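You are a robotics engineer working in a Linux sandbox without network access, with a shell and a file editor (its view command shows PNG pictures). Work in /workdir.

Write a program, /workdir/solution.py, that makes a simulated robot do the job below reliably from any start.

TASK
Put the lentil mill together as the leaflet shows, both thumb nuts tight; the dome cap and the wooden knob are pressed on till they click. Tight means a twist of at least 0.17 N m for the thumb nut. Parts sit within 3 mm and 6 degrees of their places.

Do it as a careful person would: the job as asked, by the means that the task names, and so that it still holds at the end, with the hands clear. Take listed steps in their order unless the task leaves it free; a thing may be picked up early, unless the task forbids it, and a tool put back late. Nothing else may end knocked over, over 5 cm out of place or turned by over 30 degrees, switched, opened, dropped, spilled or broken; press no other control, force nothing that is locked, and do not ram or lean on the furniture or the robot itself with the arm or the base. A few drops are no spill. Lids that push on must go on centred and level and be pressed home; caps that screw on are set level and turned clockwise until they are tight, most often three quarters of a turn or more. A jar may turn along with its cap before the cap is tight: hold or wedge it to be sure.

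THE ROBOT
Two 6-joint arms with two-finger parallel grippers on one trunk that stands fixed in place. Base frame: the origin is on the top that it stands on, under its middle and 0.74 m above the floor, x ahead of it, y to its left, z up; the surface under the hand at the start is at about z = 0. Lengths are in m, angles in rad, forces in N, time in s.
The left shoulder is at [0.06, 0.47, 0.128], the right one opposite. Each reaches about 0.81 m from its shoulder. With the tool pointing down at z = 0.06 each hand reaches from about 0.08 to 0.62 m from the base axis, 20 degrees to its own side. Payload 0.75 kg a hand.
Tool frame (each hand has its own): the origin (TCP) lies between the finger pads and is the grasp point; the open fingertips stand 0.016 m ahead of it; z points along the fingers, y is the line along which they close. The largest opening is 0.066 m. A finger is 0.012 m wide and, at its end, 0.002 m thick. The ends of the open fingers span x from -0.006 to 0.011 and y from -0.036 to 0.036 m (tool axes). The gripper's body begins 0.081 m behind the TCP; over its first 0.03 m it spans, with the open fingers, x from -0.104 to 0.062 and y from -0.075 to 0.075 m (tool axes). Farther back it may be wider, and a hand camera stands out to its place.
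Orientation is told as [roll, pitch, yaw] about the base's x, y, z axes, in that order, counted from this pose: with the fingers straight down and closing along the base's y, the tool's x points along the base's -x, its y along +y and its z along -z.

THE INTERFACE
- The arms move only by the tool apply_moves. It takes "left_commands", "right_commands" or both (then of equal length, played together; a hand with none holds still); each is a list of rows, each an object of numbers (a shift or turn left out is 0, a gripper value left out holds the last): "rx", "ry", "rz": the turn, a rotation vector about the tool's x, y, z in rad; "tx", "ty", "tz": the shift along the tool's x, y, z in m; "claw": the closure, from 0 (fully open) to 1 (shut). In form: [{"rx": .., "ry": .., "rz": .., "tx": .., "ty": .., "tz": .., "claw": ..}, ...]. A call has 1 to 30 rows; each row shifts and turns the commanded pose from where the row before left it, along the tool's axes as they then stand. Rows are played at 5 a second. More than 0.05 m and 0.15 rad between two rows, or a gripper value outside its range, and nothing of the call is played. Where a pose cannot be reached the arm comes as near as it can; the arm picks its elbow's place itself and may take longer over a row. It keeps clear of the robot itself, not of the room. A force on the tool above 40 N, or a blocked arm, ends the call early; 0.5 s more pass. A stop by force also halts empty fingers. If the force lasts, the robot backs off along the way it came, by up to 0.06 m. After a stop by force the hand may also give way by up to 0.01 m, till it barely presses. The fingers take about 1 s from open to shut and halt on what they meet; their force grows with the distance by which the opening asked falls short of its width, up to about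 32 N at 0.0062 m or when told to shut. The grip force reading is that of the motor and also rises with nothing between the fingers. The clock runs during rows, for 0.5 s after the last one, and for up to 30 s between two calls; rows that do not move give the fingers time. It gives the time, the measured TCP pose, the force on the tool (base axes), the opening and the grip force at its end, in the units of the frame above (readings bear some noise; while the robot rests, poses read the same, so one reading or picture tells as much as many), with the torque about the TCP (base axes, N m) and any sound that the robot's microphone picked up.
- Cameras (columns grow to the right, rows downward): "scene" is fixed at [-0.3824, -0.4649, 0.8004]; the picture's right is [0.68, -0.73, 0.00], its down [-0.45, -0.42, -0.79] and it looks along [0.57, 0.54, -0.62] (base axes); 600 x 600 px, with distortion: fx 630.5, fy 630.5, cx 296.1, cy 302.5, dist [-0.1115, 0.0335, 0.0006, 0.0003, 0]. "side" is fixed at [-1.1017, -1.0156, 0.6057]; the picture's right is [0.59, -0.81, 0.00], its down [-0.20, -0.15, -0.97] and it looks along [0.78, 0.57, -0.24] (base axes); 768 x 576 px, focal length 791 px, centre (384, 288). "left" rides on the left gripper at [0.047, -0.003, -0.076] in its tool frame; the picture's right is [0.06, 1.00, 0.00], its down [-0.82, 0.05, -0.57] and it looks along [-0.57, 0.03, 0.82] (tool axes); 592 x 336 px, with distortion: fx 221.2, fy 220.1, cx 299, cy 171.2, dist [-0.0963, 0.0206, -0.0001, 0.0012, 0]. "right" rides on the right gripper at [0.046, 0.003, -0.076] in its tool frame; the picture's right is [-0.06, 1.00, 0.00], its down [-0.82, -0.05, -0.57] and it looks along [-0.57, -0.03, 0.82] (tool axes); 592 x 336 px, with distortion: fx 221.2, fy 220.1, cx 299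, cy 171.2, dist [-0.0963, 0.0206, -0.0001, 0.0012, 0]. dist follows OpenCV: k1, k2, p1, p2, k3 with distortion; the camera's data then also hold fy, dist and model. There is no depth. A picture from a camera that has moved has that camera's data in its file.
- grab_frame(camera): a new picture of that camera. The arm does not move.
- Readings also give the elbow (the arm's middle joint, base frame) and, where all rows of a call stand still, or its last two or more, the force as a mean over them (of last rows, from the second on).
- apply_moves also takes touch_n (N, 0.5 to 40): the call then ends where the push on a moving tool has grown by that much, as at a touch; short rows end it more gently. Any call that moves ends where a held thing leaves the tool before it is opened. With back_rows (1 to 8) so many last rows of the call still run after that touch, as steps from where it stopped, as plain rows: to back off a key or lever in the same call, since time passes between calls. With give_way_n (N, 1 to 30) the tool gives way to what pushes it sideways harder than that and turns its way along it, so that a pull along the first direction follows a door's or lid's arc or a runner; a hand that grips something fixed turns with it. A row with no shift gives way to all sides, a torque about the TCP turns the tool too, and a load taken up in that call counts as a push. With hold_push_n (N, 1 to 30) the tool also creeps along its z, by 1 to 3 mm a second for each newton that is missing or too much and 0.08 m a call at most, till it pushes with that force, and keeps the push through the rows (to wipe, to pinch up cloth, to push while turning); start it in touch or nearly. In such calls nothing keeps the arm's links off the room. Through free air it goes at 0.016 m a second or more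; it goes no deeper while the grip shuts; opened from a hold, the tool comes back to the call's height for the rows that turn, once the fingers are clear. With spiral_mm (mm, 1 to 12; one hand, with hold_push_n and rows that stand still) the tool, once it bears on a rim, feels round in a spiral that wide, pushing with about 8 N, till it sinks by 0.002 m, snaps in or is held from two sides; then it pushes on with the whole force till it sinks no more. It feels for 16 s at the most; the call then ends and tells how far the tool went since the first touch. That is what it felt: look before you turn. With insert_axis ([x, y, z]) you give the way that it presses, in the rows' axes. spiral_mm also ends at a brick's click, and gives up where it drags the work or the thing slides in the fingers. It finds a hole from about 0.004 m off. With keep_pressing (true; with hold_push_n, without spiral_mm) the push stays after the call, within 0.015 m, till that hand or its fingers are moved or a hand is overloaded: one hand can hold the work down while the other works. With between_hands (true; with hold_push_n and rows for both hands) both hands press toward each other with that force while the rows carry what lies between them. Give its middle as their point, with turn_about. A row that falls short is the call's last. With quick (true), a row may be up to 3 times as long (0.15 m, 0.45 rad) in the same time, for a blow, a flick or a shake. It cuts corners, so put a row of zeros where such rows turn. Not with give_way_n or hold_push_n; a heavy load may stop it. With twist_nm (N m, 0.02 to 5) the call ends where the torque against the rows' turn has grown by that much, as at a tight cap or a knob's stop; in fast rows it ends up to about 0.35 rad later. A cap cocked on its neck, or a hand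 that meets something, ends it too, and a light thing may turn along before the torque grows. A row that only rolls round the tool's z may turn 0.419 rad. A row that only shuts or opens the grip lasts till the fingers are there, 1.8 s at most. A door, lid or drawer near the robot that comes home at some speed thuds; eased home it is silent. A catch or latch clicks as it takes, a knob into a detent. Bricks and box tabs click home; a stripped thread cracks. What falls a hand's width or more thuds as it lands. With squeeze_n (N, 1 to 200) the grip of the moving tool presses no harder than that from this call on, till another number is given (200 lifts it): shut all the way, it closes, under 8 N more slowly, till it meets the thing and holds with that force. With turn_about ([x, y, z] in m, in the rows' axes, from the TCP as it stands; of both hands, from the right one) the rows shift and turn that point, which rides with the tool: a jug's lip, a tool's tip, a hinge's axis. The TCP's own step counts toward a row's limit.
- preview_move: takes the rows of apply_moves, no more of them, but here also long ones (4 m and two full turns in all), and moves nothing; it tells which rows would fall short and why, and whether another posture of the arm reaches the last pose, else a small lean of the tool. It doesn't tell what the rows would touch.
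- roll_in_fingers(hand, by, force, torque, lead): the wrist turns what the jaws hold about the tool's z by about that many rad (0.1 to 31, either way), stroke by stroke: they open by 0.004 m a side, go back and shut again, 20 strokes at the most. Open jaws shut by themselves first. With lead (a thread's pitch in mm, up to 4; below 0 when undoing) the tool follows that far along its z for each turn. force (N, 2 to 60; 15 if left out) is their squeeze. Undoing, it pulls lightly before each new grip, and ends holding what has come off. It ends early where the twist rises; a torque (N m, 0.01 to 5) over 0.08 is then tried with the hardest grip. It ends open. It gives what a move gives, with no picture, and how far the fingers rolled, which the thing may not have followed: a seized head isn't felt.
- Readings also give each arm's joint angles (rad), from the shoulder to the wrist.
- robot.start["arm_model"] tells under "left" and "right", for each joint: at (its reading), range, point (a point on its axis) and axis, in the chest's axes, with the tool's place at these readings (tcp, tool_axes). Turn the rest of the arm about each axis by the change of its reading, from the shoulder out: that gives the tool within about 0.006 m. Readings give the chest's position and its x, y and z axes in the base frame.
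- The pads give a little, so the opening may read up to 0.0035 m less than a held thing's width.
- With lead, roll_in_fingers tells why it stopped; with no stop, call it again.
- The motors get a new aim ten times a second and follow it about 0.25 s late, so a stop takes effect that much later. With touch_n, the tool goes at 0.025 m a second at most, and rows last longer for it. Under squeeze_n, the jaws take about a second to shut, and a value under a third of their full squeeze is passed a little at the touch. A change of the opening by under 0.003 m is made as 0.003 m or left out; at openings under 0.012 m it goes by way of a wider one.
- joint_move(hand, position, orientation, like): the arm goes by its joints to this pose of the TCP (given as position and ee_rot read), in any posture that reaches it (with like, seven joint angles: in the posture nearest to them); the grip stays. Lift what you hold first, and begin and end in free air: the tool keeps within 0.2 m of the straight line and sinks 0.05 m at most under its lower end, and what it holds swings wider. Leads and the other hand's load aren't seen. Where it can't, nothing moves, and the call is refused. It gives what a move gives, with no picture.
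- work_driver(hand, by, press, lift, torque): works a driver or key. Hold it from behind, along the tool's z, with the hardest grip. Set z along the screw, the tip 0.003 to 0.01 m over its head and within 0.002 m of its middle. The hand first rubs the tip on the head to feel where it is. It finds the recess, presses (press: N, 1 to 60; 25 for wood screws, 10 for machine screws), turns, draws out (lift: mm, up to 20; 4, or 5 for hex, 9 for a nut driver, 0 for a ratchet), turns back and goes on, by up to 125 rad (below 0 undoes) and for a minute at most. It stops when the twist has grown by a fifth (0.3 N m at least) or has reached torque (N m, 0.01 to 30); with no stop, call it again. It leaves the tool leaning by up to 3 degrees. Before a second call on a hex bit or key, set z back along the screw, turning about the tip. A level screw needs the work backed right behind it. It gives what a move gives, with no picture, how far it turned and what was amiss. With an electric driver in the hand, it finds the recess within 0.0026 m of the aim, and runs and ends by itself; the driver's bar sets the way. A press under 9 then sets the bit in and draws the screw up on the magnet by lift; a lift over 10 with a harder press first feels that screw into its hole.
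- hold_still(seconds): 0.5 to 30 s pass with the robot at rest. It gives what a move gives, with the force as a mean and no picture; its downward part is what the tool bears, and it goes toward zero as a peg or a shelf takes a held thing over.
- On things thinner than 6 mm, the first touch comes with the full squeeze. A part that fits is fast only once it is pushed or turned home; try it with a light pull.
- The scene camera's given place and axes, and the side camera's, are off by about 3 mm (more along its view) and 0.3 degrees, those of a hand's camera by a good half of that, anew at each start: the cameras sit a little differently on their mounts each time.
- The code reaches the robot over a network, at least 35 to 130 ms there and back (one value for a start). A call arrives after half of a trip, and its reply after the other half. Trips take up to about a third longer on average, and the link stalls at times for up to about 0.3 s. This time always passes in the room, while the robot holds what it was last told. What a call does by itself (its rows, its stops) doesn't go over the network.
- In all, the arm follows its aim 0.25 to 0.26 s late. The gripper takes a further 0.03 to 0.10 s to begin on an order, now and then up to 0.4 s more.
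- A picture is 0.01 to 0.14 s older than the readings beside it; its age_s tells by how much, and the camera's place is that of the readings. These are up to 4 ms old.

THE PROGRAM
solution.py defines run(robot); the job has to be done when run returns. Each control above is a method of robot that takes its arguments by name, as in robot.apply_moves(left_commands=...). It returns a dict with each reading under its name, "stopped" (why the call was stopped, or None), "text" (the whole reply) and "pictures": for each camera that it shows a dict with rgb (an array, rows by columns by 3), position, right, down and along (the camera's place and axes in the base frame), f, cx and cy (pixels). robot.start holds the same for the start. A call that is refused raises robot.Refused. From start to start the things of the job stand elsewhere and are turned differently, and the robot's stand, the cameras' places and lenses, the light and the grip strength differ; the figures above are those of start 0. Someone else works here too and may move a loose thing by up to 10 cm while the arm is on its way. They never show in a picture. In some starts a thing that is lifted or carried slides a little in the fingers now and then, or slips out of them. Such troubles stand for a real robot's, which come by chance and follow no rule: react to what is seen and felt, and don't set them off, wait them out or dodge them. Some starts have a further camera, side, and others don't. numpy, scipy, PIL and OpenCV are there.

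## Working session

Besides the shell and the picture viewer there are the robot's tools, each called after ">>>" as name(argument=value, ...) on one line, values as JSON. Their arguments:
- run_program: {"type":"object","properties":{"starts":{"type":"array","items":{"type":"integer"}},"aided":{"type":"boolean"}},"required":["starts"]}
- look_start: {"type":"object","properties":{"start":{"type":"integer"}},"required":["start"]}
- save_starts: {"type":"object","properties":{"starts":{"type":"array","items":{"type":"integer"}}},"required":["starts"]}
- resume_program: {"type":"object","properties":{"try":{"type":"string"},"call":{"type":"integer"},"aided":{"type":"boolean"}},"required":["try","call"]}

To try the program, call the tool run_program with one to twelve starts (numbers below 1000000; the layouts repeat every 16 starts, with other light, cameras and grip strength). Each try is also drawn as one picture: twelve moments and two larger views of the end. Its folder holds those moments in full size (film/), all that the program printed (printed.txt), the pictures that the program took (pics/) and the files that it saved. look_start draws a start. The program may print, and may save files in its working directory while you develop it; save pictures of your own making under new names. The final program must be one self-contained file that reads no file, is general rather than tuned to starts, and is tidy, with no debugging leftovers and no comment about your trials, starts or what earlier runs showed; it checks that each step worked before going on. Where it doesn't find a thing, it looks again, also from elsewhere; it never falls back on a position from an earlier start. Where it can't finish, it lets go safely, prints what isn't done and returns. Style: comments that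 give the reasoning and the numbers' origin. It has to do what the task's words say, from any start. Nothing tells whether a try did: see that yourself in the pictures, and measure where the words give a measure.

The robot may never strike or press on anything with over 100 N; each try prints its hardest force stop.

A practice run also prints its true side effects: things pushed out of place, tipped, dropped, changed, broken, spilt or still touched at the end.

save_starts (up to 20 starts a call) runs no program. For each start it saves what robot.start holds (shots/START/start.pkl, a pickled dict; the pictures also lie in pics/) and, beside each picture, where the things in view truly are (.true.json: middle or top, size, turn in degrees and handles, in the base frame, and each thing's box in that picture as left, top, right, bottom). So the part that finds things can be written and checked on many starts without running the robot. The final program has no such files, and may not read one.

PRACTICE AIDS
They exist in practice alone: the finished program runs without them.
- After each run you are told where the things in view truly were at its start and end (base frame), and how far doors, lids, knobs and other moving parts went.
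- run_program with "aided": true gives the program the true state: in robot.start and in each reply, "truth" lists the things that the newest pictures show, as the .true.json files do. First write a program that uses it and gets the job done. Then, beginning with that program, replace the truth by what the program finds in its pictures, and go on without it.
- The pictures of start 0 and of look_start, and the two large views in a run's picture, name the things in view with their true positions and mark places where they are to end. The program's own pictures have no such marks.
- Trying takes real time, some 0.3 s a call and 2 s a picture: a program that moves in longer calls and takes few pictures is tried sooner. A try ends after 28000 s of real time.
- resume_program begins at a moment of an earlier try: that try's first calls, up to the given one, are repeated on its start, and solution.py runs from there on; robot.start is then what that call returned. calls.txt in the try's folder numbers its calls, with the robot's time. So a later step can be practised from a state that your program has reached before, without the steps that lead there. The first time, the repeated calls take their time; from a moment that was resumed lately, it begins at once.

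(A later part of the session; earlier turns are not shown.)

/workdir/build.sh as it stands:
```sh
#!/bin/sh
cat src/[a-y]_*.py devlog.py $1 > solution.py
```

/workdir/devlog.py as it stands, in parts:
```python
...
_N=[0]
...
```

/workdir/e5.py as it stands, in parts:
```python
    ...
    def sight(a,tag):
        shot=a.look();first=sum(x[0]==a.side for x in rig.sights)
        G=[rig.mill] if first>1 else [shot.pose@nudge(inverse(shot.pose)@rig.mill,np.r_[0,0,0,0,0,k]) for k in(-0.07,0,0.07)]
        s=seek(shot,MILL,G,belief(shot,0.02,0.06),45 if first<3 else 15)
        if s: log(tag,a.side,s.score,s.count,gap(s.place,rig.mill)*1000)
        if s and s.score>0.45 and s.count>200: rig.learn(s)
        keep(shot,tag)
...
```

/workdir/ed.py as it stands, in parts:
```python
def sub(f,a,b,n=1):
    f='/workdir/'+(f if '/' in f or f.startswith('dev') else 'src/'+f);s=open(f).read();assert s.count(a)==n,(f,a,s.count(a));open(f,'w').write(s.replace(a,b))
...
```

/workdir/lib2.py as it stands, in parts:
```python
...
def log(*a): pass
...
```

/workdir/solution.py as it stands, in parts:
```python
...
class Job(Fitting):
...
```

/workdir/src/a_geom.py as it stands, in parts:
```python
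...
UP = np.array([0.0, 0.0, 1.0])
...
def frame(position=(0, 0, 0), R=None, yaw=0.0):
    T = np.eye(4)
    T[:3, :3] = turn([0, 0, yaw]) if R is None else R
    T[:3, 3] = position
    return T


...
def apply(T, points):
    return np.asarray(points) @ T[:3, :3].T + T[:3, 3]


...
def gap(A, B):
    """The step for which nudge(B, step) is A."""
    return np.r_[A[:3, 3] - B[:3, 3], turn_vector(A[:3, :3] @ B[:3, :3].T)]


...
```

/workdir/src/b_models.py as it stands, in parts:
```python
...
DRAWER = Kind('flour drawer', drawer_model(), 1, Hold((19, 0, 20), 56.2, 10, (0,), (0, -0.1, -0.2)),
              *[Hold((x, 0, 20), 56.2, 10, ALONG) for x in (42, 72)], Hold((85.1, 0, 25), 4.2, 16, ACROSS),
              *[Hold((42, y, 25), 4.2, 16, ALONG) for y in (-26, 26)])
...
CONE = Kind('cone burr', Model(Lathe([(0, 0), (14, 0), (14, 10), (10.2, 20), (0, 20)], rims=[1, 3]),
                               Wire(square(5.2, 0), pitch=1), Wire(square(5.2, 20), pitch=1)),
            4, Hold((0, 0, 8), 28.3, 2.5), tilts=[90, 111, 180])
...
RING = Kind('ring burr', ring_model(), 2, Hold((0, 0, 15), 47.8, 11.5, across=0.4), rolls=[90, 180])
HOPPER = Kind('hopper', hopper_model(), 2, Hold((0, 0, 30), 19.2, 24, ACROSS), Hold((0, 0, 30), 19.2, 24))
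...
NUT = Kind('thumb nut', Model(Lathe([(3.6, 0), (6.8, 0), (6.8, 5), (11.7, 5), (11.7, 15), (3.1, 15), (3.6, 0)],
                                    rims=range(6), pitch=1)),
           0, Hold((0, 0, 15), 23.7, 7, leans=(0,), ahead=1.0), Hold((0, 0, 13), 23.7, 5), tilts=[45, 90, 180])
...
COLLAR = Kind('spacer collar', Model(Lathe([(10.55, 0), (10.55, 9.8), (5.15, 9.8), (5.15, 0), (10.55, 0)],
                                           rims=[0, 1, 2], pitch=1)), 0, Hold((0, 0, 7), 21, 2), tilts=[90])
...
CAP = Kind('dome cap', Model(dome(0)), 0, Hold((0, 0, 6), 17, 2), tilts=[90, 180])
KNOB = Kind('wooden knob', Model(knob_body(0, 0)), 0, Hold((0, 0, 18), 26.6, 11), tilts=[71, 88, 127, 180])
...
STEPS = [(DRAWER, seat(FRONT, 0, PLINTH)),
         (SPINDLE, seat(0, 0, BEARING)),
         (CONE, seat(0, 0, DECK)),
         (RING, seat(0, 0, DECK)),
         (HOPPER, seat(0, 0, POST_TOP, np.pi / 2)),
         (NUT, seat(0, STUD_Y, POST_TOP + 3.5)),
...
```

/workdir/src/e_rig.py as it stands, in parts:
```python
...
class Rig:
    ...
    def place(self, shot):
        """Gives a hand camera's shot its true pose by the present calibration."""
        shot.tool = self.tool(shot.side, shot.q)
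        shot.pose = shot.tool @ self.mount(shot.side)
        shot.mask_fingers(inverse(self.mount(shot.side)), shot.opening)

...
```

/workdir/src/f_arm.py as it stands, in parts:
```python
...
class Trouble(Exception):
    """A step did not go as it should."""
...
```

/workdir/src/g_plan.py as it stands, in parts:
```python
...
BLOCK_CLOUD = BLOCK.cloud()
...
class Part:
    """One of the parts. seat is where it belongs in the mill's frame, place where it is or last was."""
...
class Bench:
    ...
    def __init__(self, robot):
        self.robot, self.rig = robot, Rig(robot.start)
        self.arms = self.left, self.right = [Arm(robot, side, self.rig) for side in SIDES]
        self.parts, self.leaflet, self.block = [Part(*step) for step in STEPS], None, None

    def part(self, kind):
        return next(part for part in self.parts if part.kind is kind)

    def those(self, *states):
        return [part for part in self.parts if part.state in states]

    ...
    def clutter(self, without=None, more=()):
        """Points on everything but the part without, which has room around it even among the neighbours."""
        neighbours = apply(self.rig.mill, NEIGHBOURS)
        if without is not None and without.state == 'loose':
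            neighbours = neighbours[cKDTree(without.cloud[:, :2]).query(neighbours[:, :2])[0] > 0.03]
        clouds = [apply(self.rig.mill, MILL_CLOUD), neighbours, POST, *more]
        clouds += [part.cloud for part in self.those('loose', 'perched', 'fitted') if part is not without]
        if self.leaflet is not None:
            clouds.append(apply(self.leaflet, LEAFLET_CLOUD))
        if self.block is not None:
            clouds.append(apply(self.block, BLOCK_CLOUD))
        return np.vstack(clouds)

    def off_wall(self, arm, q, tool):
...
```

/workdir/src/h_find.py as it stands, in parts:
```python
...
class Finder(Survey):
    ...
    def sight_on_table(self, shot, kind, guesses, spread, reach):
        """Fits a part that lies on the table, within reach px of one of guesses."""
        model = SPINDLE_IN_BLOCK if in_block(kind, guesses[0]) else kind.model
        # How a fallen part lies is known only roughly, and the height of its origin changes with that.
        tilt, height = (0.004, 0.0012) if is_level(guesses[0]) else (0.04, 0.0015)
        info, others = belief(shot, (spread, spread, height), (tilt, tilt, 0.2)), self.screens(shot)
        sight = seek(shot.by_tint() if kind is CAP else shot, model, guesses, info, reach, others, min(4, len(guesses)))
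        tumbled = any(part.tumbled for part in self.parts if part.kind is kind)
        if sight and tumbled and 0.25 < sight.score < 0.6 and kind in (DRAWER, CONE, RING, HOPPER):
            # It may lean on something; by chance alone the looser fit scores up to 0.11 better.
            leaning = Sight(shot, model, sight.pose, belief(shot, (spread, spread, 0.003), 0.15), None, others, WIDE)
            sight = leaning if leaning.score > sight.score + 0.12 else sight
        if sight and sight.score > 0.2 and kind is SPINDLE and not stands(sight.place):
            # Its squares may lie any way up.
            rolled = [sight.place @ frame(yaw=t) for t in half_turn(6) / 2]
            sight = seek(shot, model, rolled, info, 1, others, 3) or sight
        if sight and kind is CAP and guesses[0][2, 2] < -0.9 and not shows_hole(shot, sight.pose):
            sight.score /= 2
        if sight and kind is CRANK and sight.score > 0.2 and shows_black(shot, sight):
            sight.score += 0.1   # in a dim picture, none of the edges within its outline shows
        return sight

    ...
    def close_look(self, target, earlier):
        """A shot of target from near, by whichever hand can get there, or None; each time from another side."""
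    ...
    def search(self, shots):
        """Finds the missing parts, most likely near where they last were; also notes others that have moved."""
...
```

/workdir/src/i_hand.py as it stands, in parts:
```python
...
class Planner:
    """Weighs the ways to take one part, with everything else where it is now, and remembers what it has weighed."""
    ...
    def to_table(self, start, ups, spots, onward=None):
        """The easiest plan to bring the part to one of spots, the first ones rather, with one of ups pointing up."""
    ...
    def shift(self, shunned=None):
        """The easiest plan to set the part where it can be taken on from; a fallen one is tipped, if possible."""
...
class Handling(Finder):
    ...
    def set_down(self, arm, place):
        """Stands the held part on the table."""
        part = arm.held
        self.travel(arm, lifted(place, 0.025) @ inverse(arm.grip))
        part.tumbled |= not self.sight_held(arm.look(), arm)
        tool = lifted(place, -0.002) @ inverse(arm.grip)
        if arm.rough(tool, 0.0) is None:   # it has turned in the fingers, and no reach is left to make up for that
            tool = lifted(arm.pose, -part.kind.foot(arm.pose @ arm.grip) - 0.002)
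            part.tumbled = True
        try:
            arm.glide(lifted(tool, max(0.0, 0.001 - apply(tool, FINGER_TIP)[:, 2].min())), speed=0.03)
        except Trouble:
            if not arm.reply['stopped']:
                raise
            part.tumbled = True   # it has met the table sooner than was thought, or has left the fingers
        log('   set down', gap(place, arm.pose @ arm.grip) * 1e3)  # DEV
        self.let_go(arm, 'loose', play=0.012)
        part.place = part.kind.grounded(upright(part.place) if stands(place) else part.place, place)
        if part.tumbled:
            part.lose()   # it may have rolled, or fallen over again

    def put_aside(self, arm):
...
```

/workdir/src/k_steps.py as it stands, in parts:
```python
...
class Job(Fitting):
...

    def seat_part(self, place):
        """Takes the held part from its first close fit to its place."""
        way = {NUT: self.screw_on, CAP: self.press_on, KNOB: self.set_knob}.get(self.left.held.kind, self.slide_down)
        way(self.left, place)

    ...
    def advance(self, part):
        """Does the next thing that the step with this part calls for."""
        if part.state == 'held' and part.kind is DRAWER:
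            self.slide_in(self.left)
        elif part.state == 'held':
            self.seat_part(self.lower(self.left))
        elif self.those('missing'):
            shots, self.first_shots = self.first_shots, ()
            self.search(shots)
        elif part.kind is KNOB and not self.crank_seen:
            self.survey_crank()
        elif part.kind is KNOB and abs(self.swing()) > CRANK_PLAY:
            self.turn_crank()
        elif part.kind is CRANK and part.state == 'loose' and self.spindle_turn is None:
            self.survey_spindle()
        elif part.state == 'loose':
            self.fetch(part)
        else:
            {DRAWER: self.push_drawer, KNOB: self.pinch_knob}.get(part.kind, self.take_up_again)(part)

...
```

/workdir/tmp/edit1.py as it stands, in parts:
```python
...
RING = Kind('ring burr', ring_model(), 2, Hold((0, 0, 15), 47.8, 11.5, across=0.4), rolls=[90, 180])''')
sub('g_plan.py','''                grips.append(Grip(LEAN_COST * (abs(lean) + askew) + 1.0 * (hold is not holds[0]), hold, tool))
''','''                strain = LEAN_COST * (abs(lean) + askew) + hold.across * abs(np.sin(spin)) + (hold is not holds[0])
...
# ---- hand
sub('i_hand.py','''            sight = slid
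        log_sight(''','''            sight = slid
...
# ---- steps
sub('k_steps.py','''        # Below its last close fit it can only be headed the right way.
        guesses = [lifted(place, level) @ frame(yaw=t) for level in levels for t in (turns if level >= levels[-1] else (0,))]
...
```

```bash
cd /workdir && cat src/j_job.py
```

```text
# ----------------------------------------------------------------------------
# Fitting a part
# ----------------------------------------------------------------------------

# The point of a part that meets its counterpart first (mm above its origin).
MOUTHS = {SPINDLE: -12, HOPPER: 26.2}
NUT_PITCH, NUT_TURNS = 0.001, 6   # from the thread's start to the seat
HOME_GAP = 0.004   # a part that has come as near as this to its seat drops onto it when let go
JAMMED = 0.08   # rad; a part that sticks at such a slant has to come off again
TIGHT = 0.17   # N m
WELL_TIGHT = 0.28   # the twist aimed at: the wrist's friction, which is taken off the reading, varies by 0.05 N m
WRIST_END = 2.95   # rad; its range ends at 3.14
CRANK_PLAY = 0.15   # rad; a crank that has swung by less is set right by the hand that presses its knob


def clicked(sounds):
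    return any(word in sounds for word in ('snap', 'click'))


class Fitting(Handling):
    """Bringing each part to its seat."""

    crank_seen = True     # the crank has not been touched since its heading was last known
    spindle_turn = None   # how far the spindle is turned from square with the mill, where that is known

    def mill_in(self, shot):
        """The mill's pose as this shot has it: what is seen beside it is then free of the arm's errors."""
        mill = Sight(shot, MILL, inverse(shot.pose) @ self.rig.mill, belief(shot, 0.0005, 0.002),
                     others=self.screens(shot, MILL))
        log_sight('aim', None, mill, shot, gap(mill.place, self.rig.mill) * 1e3)  # DEV
        return mill.place if mill.score > 0.35 else self.rig.mill

    def take_aim(self, arm):
        """Looks at the held part and the mill together; gives the part's place."""
        shot, seat = arm.look(), arm.held.seat
        if not self.sight_held(shot, arm):
            raise Trouble('the %s is not made out in the fingers' % arm.held.kind.name)
        base = self.mill_in(shot)
        if arm.held.kind is not KNOB:
            return base @ seat @ frame(yaw=self.spindle_turn if arm.held.kind is CRANK else 0.0)
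        sight = self.sight_crank(shot, base, turns=self.swing() + np.arange(-0.5, 0.5, 0.05))
        self.part(CRANK).place = sight.place if sight else self.part(CRANK).place
        if not sight or abs(self.swing()) > 2 * CRANK_PLAY:
            self.crank_seen = False
            raise Trouble('the crank is not where the knob belongs')
        pin = apply(sight.place, PIN_TOP)
        return frame(pin - WAYS_IN[KNOB][0] * MM * UP, (base @ seat)[:3, :3])

    def height(self, arm, place):
        """How far the held part is above its place."""
        return (arm.pose @ arm.grip)[2, 3] - place[2, 3]

    def wiggle(self, arm, place, below, twist):
        """Feels for the way in till the held part has sunk to below; a keyed part is also tried turned by twist."""
        for attempt, turned in enumerate((0, twist, -twist)):
            level = self.height(arm, place)
            if level < below:
                return True
            if attempt:
                over = lifted(place, level + 0.002) @ frame(yaw=turned) @ inverse(arm.grip)
                arm.glide(lifted(arm.pose, 0.002), speed=0.02)
                arm.glide(over, speed=0.02)
                arm.dip(self.height(arm, place) - level + 0.002)
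            if self.height(arm, place) > below:
                arm.feel(6, 4 + attempt)
                # What felt like sinking may have been a slide in the fingers, or off the side of the seat.
                if not self.sight_held(arm.look(), arm) or np.hypot(*gap(arm.pose @ arm.grip, place)[:2]) > 0.0065:
                    log('   astray', gap(arm.pose @ arm.grip, place) * 1e3)  # DEV
                    return False
            log('   wiggle', attempt, gap(arm.pose @ arm.grip, place) * 1e3, arm.force)  # DEV
        return self.height(arm, place) < below

    def lower(self, arm):
        """Brings the held part over its seat and into its first close fit; gives its place."""
        kind = arm.held.kind
        over, gates = WAYS_IN[kind]
        self.travel(arm, lifted(self.rig.mill @ arm.held.seat, over * MM + 0.012) @ inverse(arm.grip))
        place = self.take_aim(arm)
        # The last look and the fine setting are made in free air, just over the first thing it could touch.
        free = {CONE: 86, HOPPER: 39.8, COLLAR: 30, CRANK: 19.7, RING: 10}.get(kind, gates[0]) * MM + 0.003
        arm.glide(lifted(place, free) @ inverse(arm.grip), rest=2)
        place = self.take_aim(arm)
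        mouth = apply(arm.grip, (0, 0, MOUTHS.get(kind, 0) * MM))
        arm.poise(lifted(place, gates[0] * MM) @ inverse(arm.grip), mouth, free - gates[0] * MM, 0.7 * MM)
        log('   over', gap(arm.pose @ arm.grip, place) * 1e3)  # DEV
        arm.dip(self.height(arm, place) - gates[0] * MM + 0.005)
        log('   dipped', gap(arm.pose @ arm.grip, place) * 1e3, arm.force, sound(arm))  # DEV
        return place

    def release(self, arm, place, state='fitted'):
        part = arm.held
        self.let_go(arm, state, 0.018 if part.kind is CRANK else 0.008)   # a touch would set the crank turning
        part.place = place

    def sink(self, arm, place, level):
        arm.glide(lifted(place, level) @ inverse(arm.grip), speed=0.025,
                  start=lifted(place, self.height(arm, place)) @ inverse(arm.grip))
        log('   sunk', level * 1e3, gap(arm.pose @ arm.grip, place) * 1e3, arm.force, sound(arm))  # DEV

    def slide_down(self, arm, place):
        """Takes a part that only rests on its seat through its close fits."""
        kind = arm.held.kind
        twist = {CONE: 0.08, HOPPER: 0.02, CRANK: 0.06, RING: 0.05}.get(kind, 0.0)
        for number, gate in enumerate(np.array(WAYS_IN[kind][1]) * MM):
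            if number and self.height(arm, place) > gate - 0.002:
                self.sink(arm, place, gate - 0.005)
            if not self.wiggle(arm, place, gate - 0.002, twist):
                if number:
                    # It is threaded on and can't fall off; let go, it levels itself and may slide on.
                    self.release(arm, lifted(place, gate), 'perched')
                raise Trouble('the %s does not go on' % kind.name)
        off_seat = inverse(place) @ arm.pose @ arm.grip
        level = min(apply(off_seat, point)[2] - point[2] for point in (0 * UP, kind.hold.point))
        if level > 0.001:
            self.sink(arm, place, -0.003)
        elif level < -0.002:
            arm.ease(-level - 0.001)   # pushed past its seat, it has tilted in the fingers and would spring back
        seen = self.sight_held(arm.look(), arm)
        off = gap(arm.pose @ arm.grip, place)
        if off[2] > HOME_GAP or not seen:
            # The spindle and the crank would topple unless they are surely well in.
            threaded = off[2] < WAYS_IN[kind][1][0] * MM - 0.005 and (seen or kind not in (SPINDLE, CRANK))
            if threaded and np.hypot(*off[3:5]) < JAMMED:
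                self.release(arm, lifted(place, off[2]), 'perched')
            raise Trouble('the %s is not seen to be all the way down' % kind.name)
        self.release(arm, self.wind_back(arm, place) if kind is CRANK else place)

    # ---- the drawer

    def slide_in(self, arm):
        """The drawer's back end is set on the plinth's ledge and slid in as far as the fingers can follow."""
        part = arm.held
        self.travel(arm, self.drawer_pose(arm, self.rig.mill @ part.seat, (-0.095, 0, 0.02)))
        place = self.take_aim(arm)
        arm.glide(self.drawer_pose(arm, place, (-0.0915, 0, 0.007)), speed=0.03, rest=2)
        place = self.take_aim(arm)
        arm.poise(self.drawer_pose(arm, place, (-0.0915, 0, 0.001)), apply(arm.grip, (0.087, 0, 0)), 0.006, 1.0 * MM)
        arm.dip(arm.pose[2, 3] - self.drawer_pose(arm, place, (-0.0915, 0, 0.0005))[2, 3])
        log('   on ledge', gap(arm.pose @ arm.grip, place) * 1e3, arm.force)  # DEV
        reached = self.feed(arm, place, -0.041, (0.0006, 0.0))
        if reached < -0.055:
            arm.glide(self.drawer_pose(arm, place, (-0.1, 0, 0.002)), speed=0.03)
            raise Trouble('the drawer does not go in')
        self.let_go(arm, 'perched', play=0.01)
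        part.place = place @ frame((reached, 0, 0))

    def sight_drawer(self, part):
        """Looks at the drawer in its opening, from over its knob; gives how far it is from home (below 0)."""
        arm, place = self.left, self.rig.mill @ part.seat
        out = min(0.0, (inverse(place) @ part.place)[0, 3])
        self.travel(arm, place @ frame((out - 0.019, 0, 0.063), HAND_DOWN), DRAWER_KNOB.jaws)
        shot = arm.look()
        place, edge = self.mill_in(shot) @ part.seat, frame((-0.0095, 0, 0))
        # From 41 mm out it tips over the plinth's edge, till its back end has used up the opening's 2.3 mm of play.
        guesses = [place @ edge @ frame(R=turn((0, -tilt, 0))) @ inverse(edge) @ frame((x, 0, 0))
                   for x in np.arange(-0.076, 0.001, 0.002) for tilt in (0, 0.0023 / (0.0965 + x) * (x < -0.037))]
        info, others = belief(shot, (0.001, 0.001, 0.0004), (0.004, 0.004, 0.01)), self.screens(shot, part)
        sight = max((Sight(shot, DRAWER_FRONT, inverse(shot.pose) @ guess, info, others=others, reaches=(3, 2))
                     for guess in guesses), key=Sight.evidence)
        log_sight('loose', part, sight, shot)  # DEV
        if sight.score < 0.35:
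            part.lose()
            raise Trouble('the drawer is not in its opening')
        part.place = sight.place
        return (inverse(place) @ sight.place)[0, 3]

    def push_drawer(self, part):
        """One look at the drawer in its opening; unless it is home, it is taken by its knob and slid on."""
        arm, place = self.left, self.rig.mill @ part.seat
        self.make_way(arm)
        out = self.sight_drawer(part)
        log('   home', out * 1e3)  # DEV
        if out > -0.002:   # the sight is good to 0.7 mm
            part.state, part.place = 'fitted', place
            return
        # The hand leans back as far as the arm allows: upright, the fingers would meet the mill's front.
        for lean in (-0.3, -0.2, -0.1):
            grip = grip_pose(DRAWER_KNOB, 0.0, lean)
            if arm.rough(part.place @ grip, 0.02) is not None:
                break
        arm.glide(lifted(part.place @ grip, 0.03), rest=0)
        self.close_on(arm, part, part.place, DRAWER_KNOB, grip)
        try:
            self.feed(arm, place, 0.0, (0.0, 0.001))
        finally:
            arm.relax()
            arm.fingers(0.027)
            arm.held, part.state, part.place = None, 'perched', arm.pose @ arm.grip
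            arm.glide(nudge(arm.pose, np.r_[-0.008 * place[:3, 0] + 0.04 * UP, 0, 0, 0]))

    def drawer_pose(self, arm, place, offset):
        """The tool's pose for the drawer at offset from its place.

        The opening is only 2 mm higher than the drawer. So it goes in with its back end 3 mm low, which
        then surely lies on the ledge (it turns in the fingers as need be), and is levelled once inside.
        """
        pivot = frame(DRAWER.hold.point)
        pitch = np.interp(offset[0], (-0.08, -0.055), (0.052, 0.012))
        return place @ frame(offset) @ pivot @ frame(R=turn((0, pitch, 0))) @ inverse(arm.grip @ pivot)

    def feed(self, arm, place, end, lead):
        """Slides the held drawer on toward end, step by step, steering it along; gives how far it came.

        Its front is kept 1.2 mm high: else its back end would rise against the spindle's bearing, or its
        front plate meet the plinth. lead (y, z) makes up for the arm's straying as it sets off.
        """
        track = np.array([0, 0, 0.0012])
        steer, sideways = track + (0, *lead), [0.0018, -0.0018, 0.0032, -0.0032, 0.0]

        def where():
            return apply(inverse(place) @ arm.pose @ arm.grip, DRAWER.hold.point) - DRAWER.hold.point

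        def slide(x):
            arm.glide(self.drawer_pose(arm, place, steer + (x, 0, 0)), speed=0.025,
                      start=self.drawer_pose(arm, place, steer + (where()[0], 0, 0)))

        while True:
            before = where()[0]
            last = end - before < 0.016
            slide(end + (0.007 if end == 0 else 0.003) if last else before + 0.013)
            at = where()
            log('   fed', at * 1e3, steer * 1e3, arm.force)  # DEV
            stuck, inside = last or at[0] - before < 0.005, at[0] > -0.085
            if stuck and (at[0] > end - 0.004 or not sideways):
                return at[0]
            if inside:
                track[1:] = 0, max(track[2], 0.0012) + 0.0007 * stuck
            else:
                # It has met a side of the opening. Raised now, its back end would meet the top as well.
                track[1:] = sideways[0] if sideways else 0, min(track[2], at[2]) - 0.0003
            if stuck:
                slide(at[0] - 0.006)
                sideways.pop(0)
            steer[1:] += np.array([0.6 if inside else 0.9, 0.6]) * (track - at)[1:]
            steer = steer.clip(track - 0.003, track + 0.003)

    # ---- the thumb nuts

    def regrip(self, arm, place, level):
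        """Lets go of the nut, turns the hand back above it, and grips it again on the stud's axis.

        Gives the twist that the empty wrist's own friction reads as.
        """
        arm.relax()   # else a finger would stay on the nut, and draw it off if its thread has not yet taken
        arm.fingers(NUT_ON_STUD.width + 0.008)
        arm.dip(-0.011, 0.03)
        arm.anchor()
        arm.roll(-WRIST_END * arm.chain.senses[5])
        friction = -arm.twist
        tool = lifted(frame(place[:3, 3]) @ grip_pose(NUT_ON_STUD, yaw_of(arm.pose @ frame(R=HAND_DOWN)), 0.0), level)
        arm.poise(tool, (0, 0, 0.012), 0.011, 1.2 * MM)
        arm.dip(arm.pose[2, 3] - tool[2, 3], 0.03)
        log('   regrip', friction, arm.miss(tool, (0, 0, 0.012)) * 1e3, gap(tool, arm.pose)[3:] * 1e3)  # DEV
        arm.fingers(0.0)
        if not NUT_ON_STUD.fits(arm.opening):
            raise Trouble('the nut is not in the fingers')
        arm.grip = inverse(arm.pose) @ lifted(place, level)
        return friction

    def run_down(self, arm, free):
        """One stroke of the wrist: quick for the free rad that are sure to be left, then slow. Tells if it stopped."""
        clockwise = arm.chain.senses[5]
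        for end, step in ((min(WRIST_END, arm.q[5] * clockwise + free), 0.4), (WRIST_END, 0.12)):
            if end > arm.q[5] * clockwise + 0.05:
                arm.roll(end * clockwise, step, twist_nm=0.08)
                if arm.reply['stopped']:
                    return True
        return False

    def tighten(self, arm, friction):
        """Turns on in short, brisk steps, in which the pads slip least; gives the twist that the nut took at each."""
        twists = [0.0]
        while len(twists) < 6 and np.mean(twists[-2:]) < WELL_TIGHT and twists[-1] < WELL_TIGHT + 0.08:
            arm.roll(arm.aim_q[5] + 0.2 * arm.chain.senses[5], twist_nm=1.0)
            twists.append(arm.twist - friction)
            # Once the pads slip the nut gets no tighter, and they would walk off it.
            slipping = max(twists) > max(0.15, twists[-1] + 0.08) or arm.opening < NUT_ON_STUD.width - 0.003
            if slipping or arm.reply['stopped']:
                break
        log('   tighten', friction, ' '.join('%.2f' % t for t in twists), brief(arm))  # DEV
        return twists

    def screw_on(self, arm, place):
        """Turns the nut down in strokes of the wrist, and tightens it."""
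        if not self.wiggle(arm, place, 0.009, 0.0):
            raise Trouble('the nut does not go onto its stud')
        part, frictions, passes, seated = arm.held, [], 0, False
        left = NUT_TURNS
        if part.on_stud:
            left = np.clip((part.place[2, 3] - place[2, 3] - 0.0015) / NUT_PITCH, 0, NUT_TURNS)
        part.on_stud = True
        try:
            for stroke in range(18):
                if stroke or left < NUT_TURNS or abs(arm.grip[0, 3]) > 0.002:
                    frictions.append(self.regrip(arm, place, max(0.0, left) * NUT_PITCH))
                start = arm.q[5]
                if seated:
                    twists = self.tighten(arm, np.median(frictions))
                    # Readings scatter by 0.04 N m, so it takes two: in a row, or from two strokes if the pads slip.
                    passes += max(twists) > TIGHT + 0.03
                    if np.mean(twists[-2:]) >= WELL_TIGHT or passes == 2:
                        break
                    seated = passes or max(twists) > 0.12
                else:
                    seated = self.run_down(arm, (left - 0.3) * 2 * np.pi)
                left -= abs(arm.q[5] - start) / (2 * np.pi)
                log('   rolled', left, arm.twist, arm.force, arm.opening * 1e3, seated)  # DEV
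            else:
                raise Trouble('the nut does not get tight')
        finally:
            self.release(arm, place, 'perched')
        part.state = 'fitted'

    # ---- the crank, which turns freely with the spindle

    def survey_spindle(self):
        """The crank's square has 4 degrees of play, and the parts rubbed down the spindle may have turned it."""
        spindle, cone = self.part(SPINDLE), self.part(CONE)
        place, turns = self.rig.mill @ spindle.seat, np.radians(np.arange(-45, 45, 3))
        evidence = np.zeros(len(turns))
        for yaw in (-0.8, -1.5):   # the hopper's spokes hide the cone from straight ahead
            shot = self.look_from(self.left, frame(apply(place, 0.106 * UP), hand_axes(yaw)))
            if shot is not None:
                info, others = belief(shot, 0.0008, (0.01, 0.01, 0.02)), self.screens(shot, spindle, cone)
                evidence += [Sight(shot, SPINDLE_TOP, inverse(shot.pose) @ place @ frame(yaw=t), info, others=others,
                                   reaches=(3, 2, 2)).evidence() for t in turns]
            if shot is not None: keep(shot, 'spin')  # DEV
        # The sights are good to 4 degrees: short of that it most likely stands as it was put in.
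        turned = turns[(evidence - 0.001 * abs(turns)).argmax()]
        self.spindle_turn = turned * (abs(turned) > 0.07)
        log('   spindle turn', np.degrees(turned), evidence.max(), np.median(evidence), evidence[15], shot and [t['yaw'] for t in shot.truth or [] if t['name'] == 'spindle'])  # DEV

    def wind_back(self, arm, place):
        """Turns the held crank, which is on the spindle at place, to where it belongs; gives that pose."""
        turned = yaw_of(inverse(self.rig.mill @ arm.held.seat) @ place)
        if abs(turned) < 0.03:
            return place
        stops = [place @ frame(yaw=-t) @ inverse(place) @ arm.pose for t in np.linspace(0, turned, 4)]
        for start, stop in zip(stops, stops[1:]):
            arm.glide(stop, speed=0.02, start=start, rest=0)
        return place @ frame(yaw=-turned)

    def swing(self):
        """How far the crank is turned from its place."""
        crank = self.part(CRANK)
        return yaw_of(inverse(self.rig.mill @ crank.seat) @ crank.place)

    def sight_crank(self, shot, mill, model=CAPPED_CRANK, turns=np.arange(-np.pi, np.pi, 0.05), bends=(0.0,)):
        """Fits the crank at one of turns, bent down by one of bends; None if it isn't made out."""
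        crank = self.part(CRANK)
        guesses = [mill @ crank.seat @ frame(yaw=t) @ CRANK_SAG @ frame(R=turn((0, bend, 0)))
                   for t in turns for bend in bends]
        # The spindle has a millimetre of play.
        sight = seek(shot, model, guesses, belief(shot, (0.001, 0.001, 0.0007), (0.01, 0.01, 0.1)), 3,
                     self.screens(shot, crank, self.part(CAP), *self.those('perched')), 10, rank=Sight.evidence)
        log_sight('crank', crank, sight, shot, sight and gap(sight.place, mill @ crank.seat @ CRANK_SAG) * 1e3)  # DEV
        return sight if sight and sight.score > 0.4 and sight.count > 70 else None   # blurred, it scores 0.45

    def survey_crank(self):
        """Looks down on the crank, from one side after another, and sees whether the knob is still on it."""
        crank, knob = self.part(CRANK), self.part(KNOB)
        for yaw in (0.0, -1.5, -0.7, 0.7):
            shot = self.view(self.left, (self.rig.mill @ crank.seat)[:3, 3], yaw, 0.0, 0.16)
            bare = shot and self.sight_crank(shot, self.rig.mill)
            knobbed = shot and knob.state == 'perched' and self.sight_crank(shot, self.rig.mill, KNOBBED_CRANK)
            if bare or knobbed:
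                sight = max(filter(None, (bare, knobbed)), key=Sight.evidence)
                crank.place, self.crank_seen = sight.place, True
                if sight is knobbed:
                    knob.place = upright(crank.place @ frame(np.array([CRANK_LENGTH, 0, 13]) * MM))
                elif knob.state == 'perched':
                    knob.lose()
                return
        raise Trouble('the crank is not made out')

    def turn_crank(self):
        """Takes the crank by its bar and turns it back toward its place, by 1 rad at most."""
        arm, crank, swing = self.left, self.part(CRANK), self.swing()
        stops = [self.rig.mill @ crank.seat @ frame(yaw=swing - t) for t in np.linspace(0, np.clip(swing, -1, 1), 6)]
        planner = Planner(self, crank)
        plan = planner.carry(arm, stops[0], grips_for(CRANK, CRANK.holds[:1]), stops[-1:], planner.on_mill)
        if plan is NO_PLAN:
            raise Trouble('no grip suits the crank where it is')
        self.travel(arm, lifted(stops[0] @ plan.grip, headroom(CRANK, stops[0], plan.grip)), plan.hold.jaws)
        self.crank_seen = False
        try:
            arm.arrive(stops[0] @ plan.grip, 0.005 * UP)
            arm.fingers(0.0, squeeze=10)
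            for start, stop in zip(stops, stops[1:]):
                arm.glide(stop @ plan.grip, speed=0.02, start=start @ plan.grip, rest=0)
            arm.relax()
        finally:
            arm.fingers(plan.hold.jaws)
            self.rise_clear(arm)

    # ---- the cap and the knob

    def press_on(self, arm, place):
        """The cap slides on freely, and clicks under a push of some 10 N."""
        for push in (8, 14, 20, 26):
            arm.feel(push, 4)
            log('   pressed', push, gap(arm.pose @ arm.grip, place) * 1e3, arm.force, arm.heard)  # DEV
            if clicked(arm.heard):
                return self.release(arm, place)
            if np.hypot(*gap(arm.pose @ arm.grip, place)[:2]) > 0.005:
                break   # it has slid off the spindle's end
        raise Trouble('the cap does not click')

    def set_knob(self, arm, place):
        """Only slides the knob onto its pin: pushed from above, the crank would prise the cap off."""
        self.sink(arm, place, 0.0015)
        # Were it on top of the pin, it would have bent the crank down.
        sight = self.sight_crank(arm.look(), self.rig.mill, turns=self.swing() + np.linspace(-0.4, 0.4, 17),
                                 bends=np.linspace(0, 0.2, 5))
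        self.crank_seen = False
        pin = sight and apply(sight.place, PIN_TOP) - (arm.pose @ arm.grip)[:3, 3]
        log('   knob on', self.height(arm, place) * 1e3, sight and pin * 1e3)  # DEV
        if not sight or pin[2] < 0.006 or np.hypot(*pin[:2]) > 0.006:
            raise Trouble('the knob does not go onto its pin')
        self.release(arm, place, 'perched')

    def pinch_knob(self, knob):
        """The right hand, held level, presses the knob home: one finger on it, one under the crank."""
        arm = self.right
        self.make_way(arm)
        stack = KNOB_HEIGHT + 0.0115   # from the crank's underside to the knob's top
        middle = (KNOB_HEIGHT - stack / 2) * UP
        ahead = unit((knob.place[:3, 3] - arm.chain.shoulder) * (1, 1, 0))
        R = np.array([np.cross(UP, ahead), UP, ahead]).T

        def tool(back, up=0.0):
            return frame(knob.place[:3, 3] + middle - R @ (0.002, -up, 0.007 + back), R)

        def aim_from(back):
            """Sights the knob, and gives the shift that would turn the crank to its place."""
            arm.glide(tool(back), speed=0.08, rest=2)
            shot = arm.look()
            self.sight_mill(shot)
            sight = seek(shot, KNOB.model, [knob.place], belief(shot, (0.004, 0.001, 0.003), 0.02), 10,
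                         self.screens(shot, knob))
            log_sight('loose', knob, sight, shot, sight and gap(sight.place, knob.place) * 1e3)  # DEV
            if not sight or sight.score < 0.4:
                raise Trouble('the knob is not where it was')
            knob.place = upright(sight.place)
            return self.rig.mill[:3, 0] * (knob.seat - inverse(self.rig.mill) @ knob.place)[0, 3]

        high = arm.need(tool(0.06, 0.11))
        ready, home, self.crank_seen = self.cruising(arm, high), False, False
        self.travel(arm, ready, 0.056)
        arm.anchor(high)
        try:
            aim_from(0.055)
            for allowed in (0.0, 0.0015, 0.002, 0.003, 0.004):
                swing = aim_from(0.025)
                if home and np.linalg.norm(swing) < allowed:
                    knob.state = 'fitted'
                    return
                arm.arrive(tool(0.0), -0.006 * ahead)
                arm.fingers(0.0)
                log('   pinched', arm.opening * 1e3, swing * 1e3, arm.heard)  # DEV
                # Short of its click the knob stands 1.5 mm higher; the pads give by 1 mm.
                home = clicked(self.left.heard + arm.heard) and abs(arm.opening - stack + 0.001) < 0.002
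                if np.linalg.norm(swing) > 0.0012:
                    # The pads' give and the spindle's play take up 1.5 mm of the hand's way.
                    arm.glide(nudge(arm.pose, np.r_[swing + 0.0015 * unit(swing), 0, 0, 0]), speed=0.01)
                    knob.place = nudge(knob.place, np.r_[swing, 0, 0, 0])
                arm.relax()
                arm.fingers(0.056)
            raise Trouble('the knob does not click')
        finally:
            arm.glide(tool(0.055), width=0.056)
            arm.glide(tool(0.06, 0.11), speed=0.08)
            arm.anchor(ready)
```

```bash
cd /workdir && export PYTHONPATH=/workdir:$PYTHONPATH OPENBLAS_NUM_THREADS=1; cat > tmp/e.py <<'E'
from ed import *
sub('h_find.py',"""            sight.score += 0.1   # in a dim picture, none of the edges within its outline shows
""","""            # In a dim picture none of the edges within its outline shows, and it scores only 0.3 to 0.4.
            sight.score += np.clip(0.25 - sight.score / 2, 0, 0.1)
""")
sub('g_plan.py',"""        self.parts, self.leaflet, self.block = [Part(*step) for step in STEPS], None, None
""","""        self.parts, self.leaflet, self.block = [Part(*step) for step in STEPS], None, None
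        self.felt = None   # points over a bit of the table where something unseen was felt
""")
sub('g_plan.py',"""        if self.block is not None:
            clouds.append(apply(self.block, BLOCK_CLOUD))
        return np.vstack(clouds)
""","""        if self.block is not None:
            clouds.append(apply(self.block, BLOCK_CLOUD))
        return np.vstack(clouds + ([] if self.felt is None else [self.felt]))
""")
sub('i_hand.py',"""        log('   set down', gap(place, arm.pose @ arm.grip) * 1e3)  # DEV
""","""        log('   set down', gap(place, arm.pose @ arm.grip) * 1e3)  # DEV
        # Friction leaves it up to 4 mm high. Any more, and it may stand on a part that someone has moved here.
        if gap(arm.pose @ arm.grip, place)[2] > 0.0045 and not part.tumbled and self.felt is None:
            self.felt = apply(place, part.kind.cloud)
            raise Trouble('something lies where the %s was to stand' % part.kind.name)
""")
sub('k_steps.py',"""    def seat_part(self, place):
""","""    def look_where_felt(self):
        target, self.felt = self.felt.mean(0) * (1, 1, 0.5), None
        self.search(filter(None, [self.close_look(target, 0)]))

    def seat_part(self, place):
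""")
sub('k_steps.py',"""        elif self.those('missing'):
            shots""","""        elif self.felt is not None:
            self.look_where_felt()
        elif self.those('missing'):
            shots""")
E
cat ed.py; python3 tmp/e.py; ./build.sh e0.py; cat lib2.py | head -20; (python3 rp.py 041_start174:-1:"TROUBLE the mill crank is not where" & python3 rp.py "041_start174:0:TROUBLE the mill crank is not where" &  python3 rp.py "041_start174:0:TROUBLE the mill crank is not to be" & wait); grep -n "TROUBLE\|DROPPED" runs/041_start174/dev.txt | cut -c1-120
```

```text
def sub(f,a,b,n=1):
    f='/workdir/'+(f if '/' in f or f.startswith('dev') else 'src/'+f);s=open(f).read();assert s.count(a)==n,(f,a,s.count(a));open(f,'w').write(s.replace(a,b))
def between(f,a,b,new):
    "replace from a up to (not including) b; b=None: to the end"
    f='/workdir/'+(f if '/' in f or f.startswith('dev') else 'src/'+f);s=open(f).read();assert s.count(a)==1,(f,a,s.count(a));i=s.index(a);j=len(s) if b is None else s.index(b,i+1)
    open(f,'w').write(s[:i]+new+s[j:])
import pickle,sys,numpy as np,glob,cv2;cv2.setNumThreads(1)
exec(''.join(open(f).read() for f in sorted(glob.glob('/workdir/src/[a-y]_*.py'))))
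np.set_printoptions(suppress=True,precision=3,linewidth=200)
def loadall(p):
    o=[]
    with open(p,'rb') as f:
        while 1:
            try:o.append(pickle.load(f))
            except EOFError: return o
st=pickle.load(open('/workdir/shots/0/start.pkl','rb'));ch={s:Chain(st,s) for s in SIDES}
def log(*a): pass
from vw import grid,gam
def mkshot(d):
    s=Shot.__new__(Shot);s.rgb=cv2.imdecode(d['png'],1);s.image=cv2.GaussianBlur(s.rgb.astype(np.float32),(0,0),0.6)
    for k in('focal','centre','dist','pose','side','q','opening','tool','number','truth','tag'): setattr(s,k,d.get(k))
    s.free=np.ones(s.rgb.shape[:2],bool);s.field=s.tinted=None
    if s.side: s.mask_fingers(inverse(s.pose)@s.tool,s.opening)
    return s
def shots_of(run): return {d['number']:mkshot(d) for d in loadall(f'/workdir/runs/{run}/shots.pkl')}
def draw(s,items,k=1,g=0.7):
041_start174 mill crank (0, (2, 0)) 3 21 s [(np.float64(0.47), np.float64(2.0), 0, 2), (np.float64(0.41), np.float64(0.1), 90, 183), (np.float64(0.4), np.float64(2.0), 172, 2), (np.float64(0.4), np.float64(2.0), 171, 3), (np.float64(0.4), np.float64(0.1), 90, 181), (np.float64(0.33), np.float64(0.1), 170, 132), (np.float64(0.3), np.float64(2.0), 89, 5)]
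041_start174 mill crank (0, (2, 0)) 3 22 s [(np.float64(0.47), np.float64(2.0), 0, 2), (np.float64(0.41), np.float64(0.1), 90, 183), (np.float64(0.4), np.float64(2.0), 172, 2), (np.float64(0.4), np.float64(2.0), 171, 3), (np.float64(0.4), np.float64(0.1), 90, 181), (np.float64(0.33), np.float64(0.1), 170, 132), (np.float64(0.3), np.float64(2.0), 89, 5)]
041_start174 mill crank (0, (2, 0)) 21 47 s [(np.float64(0.42), np.float64(1.8), 0, 2), (np.float64(0.38), np.float64(0.8), 0, 570), (np.float64(0.37), np.float64(1.0), 0, 524), (np.float64(0.36), np.float64(1.0), 0, 566), (np.float64(0.35), np.float64(0.8), 0, 525), (np.float64(0.34), np.float64(0.8), 0, 526), (np.float64(0.27), np.float64(1.2), 0, 642)]
81:TROUBLE the mill crank is not to be found ['advance:2895', 'search:1943']
131:TROUBLE stopped in row 7 (left hand): the held thing left the tool; the commanded pose is now the measured one ['adv
133:   DROPPED flour drawer [198.9 120.1  31.8]
407:TROUBLE the mill crank is not where it was ['advance:2903', 'fetch:2804', 'shift:2758', 'take:2218']
448:TROUBLE stopped in row 9 (right hand): the held thing left the tool; the commanded pose is now the measured one ['ad
450:   DROPPED mill crank [349.7 -24.4 140.1]
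506:TROUBLE the mill crank is not to be found ['advance:2895', 'search:1943']
565:TROUBLE the mill crank is not to be found ['advance:2895', 'search:1943']
622:TROUBLE the mill crank is not to be found ['advance:2895', 'search:1943']
```

```bash
cd /workdir && export PYTHONPATH=/workdir:$PYTHONPATH OPENBLAS_NUM_THREADS=1; (python3 rp.py 041_start174 & python3 rp.py "041_start174:1:TROUBLE the mill crank is not to be" & python3 rp.py "041_start174:2:TROUBLE the mill crank is not to be" & wait) | sed 's/np.float64//g'; sed -n 405,452p runs/041_start174/dev.txt | cut -c1-150 | tail -22
```

```text
041_start174 mill crank (112, (4, 114)) 3 33 s [((0.49), (0.9), 112, 4), ((0.4), (0.9), 167, 5), ((0.4), (0.9), 121, 6), ((0.39), (0.9), 94, 8), ((0.38), (1.0), 98, 7), ((0.38), (0.9), 0, 8), ((0.36), (1.0), 89, 15)]
041_start174 mill crank (112, (4, 114)) 3 37 s [((0.49), (0.9), 112, 4), ((0.4), (0.9), 167, 5), ((0.4), (0.9), 121, 6), ((0.39), (0.9), 94, 8), ((0.38), (1.0), 98, 7), ((0.38), (0.9), 0, 8), ((0.36), (1.0), 89, 15)]
041_start174 mill crank (112, (4, 114)) 3 37 s [((0.49), (0.9), 112, 4), ((0.4), (0.9), 167, 5), ((0.4), (0.9), 121, 6), ((0.39), (0.9), 94, 8), ((0.38), (1.0), 98, 7), ((0.38), (0.9), 0, 8), ((0.36), (1.0), 89, 15)]
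   tour left [140. 240.] 0.545 4.921
   search 12 [] [('mill crank', 39, 252, -98)]
   search 13 [] []
found 13 crank(555,-156)0.46/3.2 knob(274,-216)0.65/0.7 cap(198,-163)0.62/0.8
   CHECK mill crank loose 664
ROUND mill crank loose 4 1279.6
   spindle turn 0.0 89.532 35.965 89.532 [-91.0]
   CHECK mill crank loose 672
ROUND mill crank loose 5 1297.5
  shift mill crank right [25.  0.  8.] 0.011 0.029 0.652 [184.4  67. ]
   rests [(100, 38, 44)]
   #125 loose 0.39 240 [ 553.9 -155.1    0.3] -148  T[526, -170, 13] -148 0
   arrive [0.2 0.1 1.6] [-0.6  2.  -0.5]
   arrive [-0.2 -1.2 -0.6] [-0.4 -2.7  0.2]
   opening 10.9 11.0 28.4
   #126 held 0.37 176 [ 553.6 -154.7    0.3] -148 [-0.6 -0.6  0.   0.1  3.2 -5.2] T[526, -169, 13] -148 0
   !! stopped in row 9 (right hand): the held thing left the tool; the commanded pose is now the measured one
TROUBLE stopped in row 9 (right hand): the held thing left the tool; the commanded pose is now the measured one ['advance:2903', 'fetch:2804', 'shift:
ROUND mill crank held 6 1319.7
   DROPPED mill crank [349.7 -24.4 140.1]
   search 0 ['mill crank'] []
   tour left [320.   0.] 24.774 30.228
```

```bash
cd /workdir && cat e0.py; cat e10.py | head -70; sed -n 1,200p devlog.py | grep -n "def \|class \|CAP\|time" | head -50
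```

```text
# dev: let go of parts on purpose on the way over the mill, to test the recovery
_swing,_lower=Arm.swing,Job.lower
_RNG=[None];_DONE=set();_ARMED=[False]
def swing(self,stops,speed=0.2,width=None):
    if not(_ARMED[0] and self.held): return _swing(self,stops,speed,width)
    _ARMED[0]=False
    corners=[self.aim_q]+[q+self.droop(q) for q in stops]
    path=np.vstack([corners[0]]+[np.linspace(a,b,12)[1:] for a,b in zip(corners,corners[1:])])
    rows=list(self.pace(path,speed));at=np.array([(self.rig.tool(self.side,q)@self.grip)[:3,3] for q in rows])
    d=np.abs(at-self.rig.mill[:3,3])[:,:2];near=np.flatnonzero((d[:,0]<0.08)&(d[:,1]<0.11))
    near=near[:-2] if len(near)>2 else near
    i=max(1,_RNG[0].choice(near)-1)
    self.play(rows[:i]);self.play((rows[i:]+rows[-1:]*3)[:3],min(0.066,self.hold.width+0.014))
    log('TEST',self.held.kind.name,(at[min(i+1,len(at)-1)]-self.rig.mill[:3,3])*1e3,self.reply['time'])
    self.fingers(min(0.066,self.hold.width+0.02))
    raise Trouble('dev drop')
def lower(self,arm):
    if _RNG[0] is None: _RNG[0]=np.random.default_rng(int(self.robot.start['pictures']['scene']['rgb'].sum()))
    if id(arm.held) not in _DONE:
        _DONE.add(id(arm.held));_ARMED[0]=_RNG[0].uniform()<(0.15 if arm.held.kind in(SPINDLE,CONE,RING) else 0.35)
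    return _lower(self,arm)
Arm.swing,Job.lower=swing,lower
_collect=Finder.collect
def collect(self,shot,*a):
    for p in self.those('missing'):
        if p.tumbled:
            for t in shot.truth or []:
                key=(t['name'],tuple(np.round(t['centre'],3)))
                if t['name']==p.kind.name and key not in _DONE: _DONE.add(key);log('LIES',t['name'],(np.array(t['centre'])-self.rig.mill[:3,3])*1e3,t['tilt'])
    return _collect(self,shot,*a)
Finder.collect=collect
_search=Finder.search
def search(self,shots):
    try: _search(self,shots)
    except NotFound:
        if any(p.tumbled and p.place is not None for p in self.those('missing')): raise KeyboardInterrupt('dev: not found')
        raise
Finder.search=search
_run=run
def run(robot):
    try: _run(robot)
    except KeyboardInterrupt as e: print(e)
2:import pickle, time, traceback, base64, zlib
5:def log(*a):
7:def note_truth(reply):
12:def keep(shot,tag,**kw):
17:def log_sight(tag,part,sight,shot,extra=''):
24:def log_move(arm,path,width):
25:    with open('moves.pkl','ab') as f: pickle.dump((arm.side,np.array(path),arm.q,arm.force,arm.opening,arm.held and arm.held.kind.name,arm.reply['time']),f)
27:def brief(arm):
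28:    return ' | '.join(l for l in arm.reply['text'].split('\n') if not l.startswith(('left_','right_','chest','time','left joints','right joints')))[:500]
29:def sound(arm): return brief(arm)
30:def tell(arm):
33:class Counted:
34:    def __init__(s,r,n=0): s._r,s.n=r,n
35:    def __getattr__(s,k):
38:        def g(**kw): s.n+=1;return f(**kw)
40:def checkpoint(job,tag,**kw):
47:def restore(robot,blob):
49:    class Rb: start=d['start']
57:def place_of(t):
60:def log_rig(job):
64:def log_found(chosen,shots):
66:def log_after(job,arm,part):
69:def log_round(job,part,n,troubled):
71:    if max(a.reply['time'] for a in job.arms)>2400: raise Trouble('DEV time cap')
73:    log('STEP' if n==1 else 'ROUND',part.kind.name,part.state,n,max(a.reply['time'] for a in job.arms))
```

```bash
cd /workdir && cat > e11.py <<'E'

# dev: a part is believed 7 cm from where it is, and another is set down on it
_adv=Job.advance;_N=[0]
def advance(self,part):
    if self.those('missing') and _N[0]==0: return _adv(self,part)
    _N[0]+=1
    if _N[0]==1:
        pick=int(self.robot.start['pictures']['scene']['rgb'].sum())%2
        small=sorted([p for p in self.parts if p.kind in(KNOB,NUT,COLLAR,CAP)],key=lambda p:np.linalg.norm(p.place[:2,3]-(0.2,0.1)))
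        for low in small:
            true=low.place.copy()
            spots=[s for s in self.spots(low) if 0.06<np.linalg.norm(s-true[:3,3])<0.1]
            if not spots: continue
            low.place=frame(spots[-1])
            for big in [self.part(k) for k in ((DRAWER,HOPPER,RING,CONE) if pick else (CONE,DRAWER,HOPPER,RING))]:
                for off in ((0.008,0.0,0),(-0.008,0,0),(0,0.008,0)):
                    plan=Planner(self,big).to_table(big.place,[UP],[true[:3,3]*(1,1,0)+off])
                    if plan.strain<4:
                        log('TEST',big.kind.name,'on',low.kind.name,true[:2,3]*1e3,low.place[:2,3]*1e3)
                        return self.shift(big,plan)
            low.place=true
        raise KeyboardInterrupt('no test')
    if _N[0]>2: raise KeyboardInterrupt('dev end')
    return _adv(self,part)
Job.advance=advance
_run=run
def run(robot):
    try: _run(robot)
    except KeyboardInterrupt as e: print(e)
E
./build.sh e11.py
```

```text
(no output)
```

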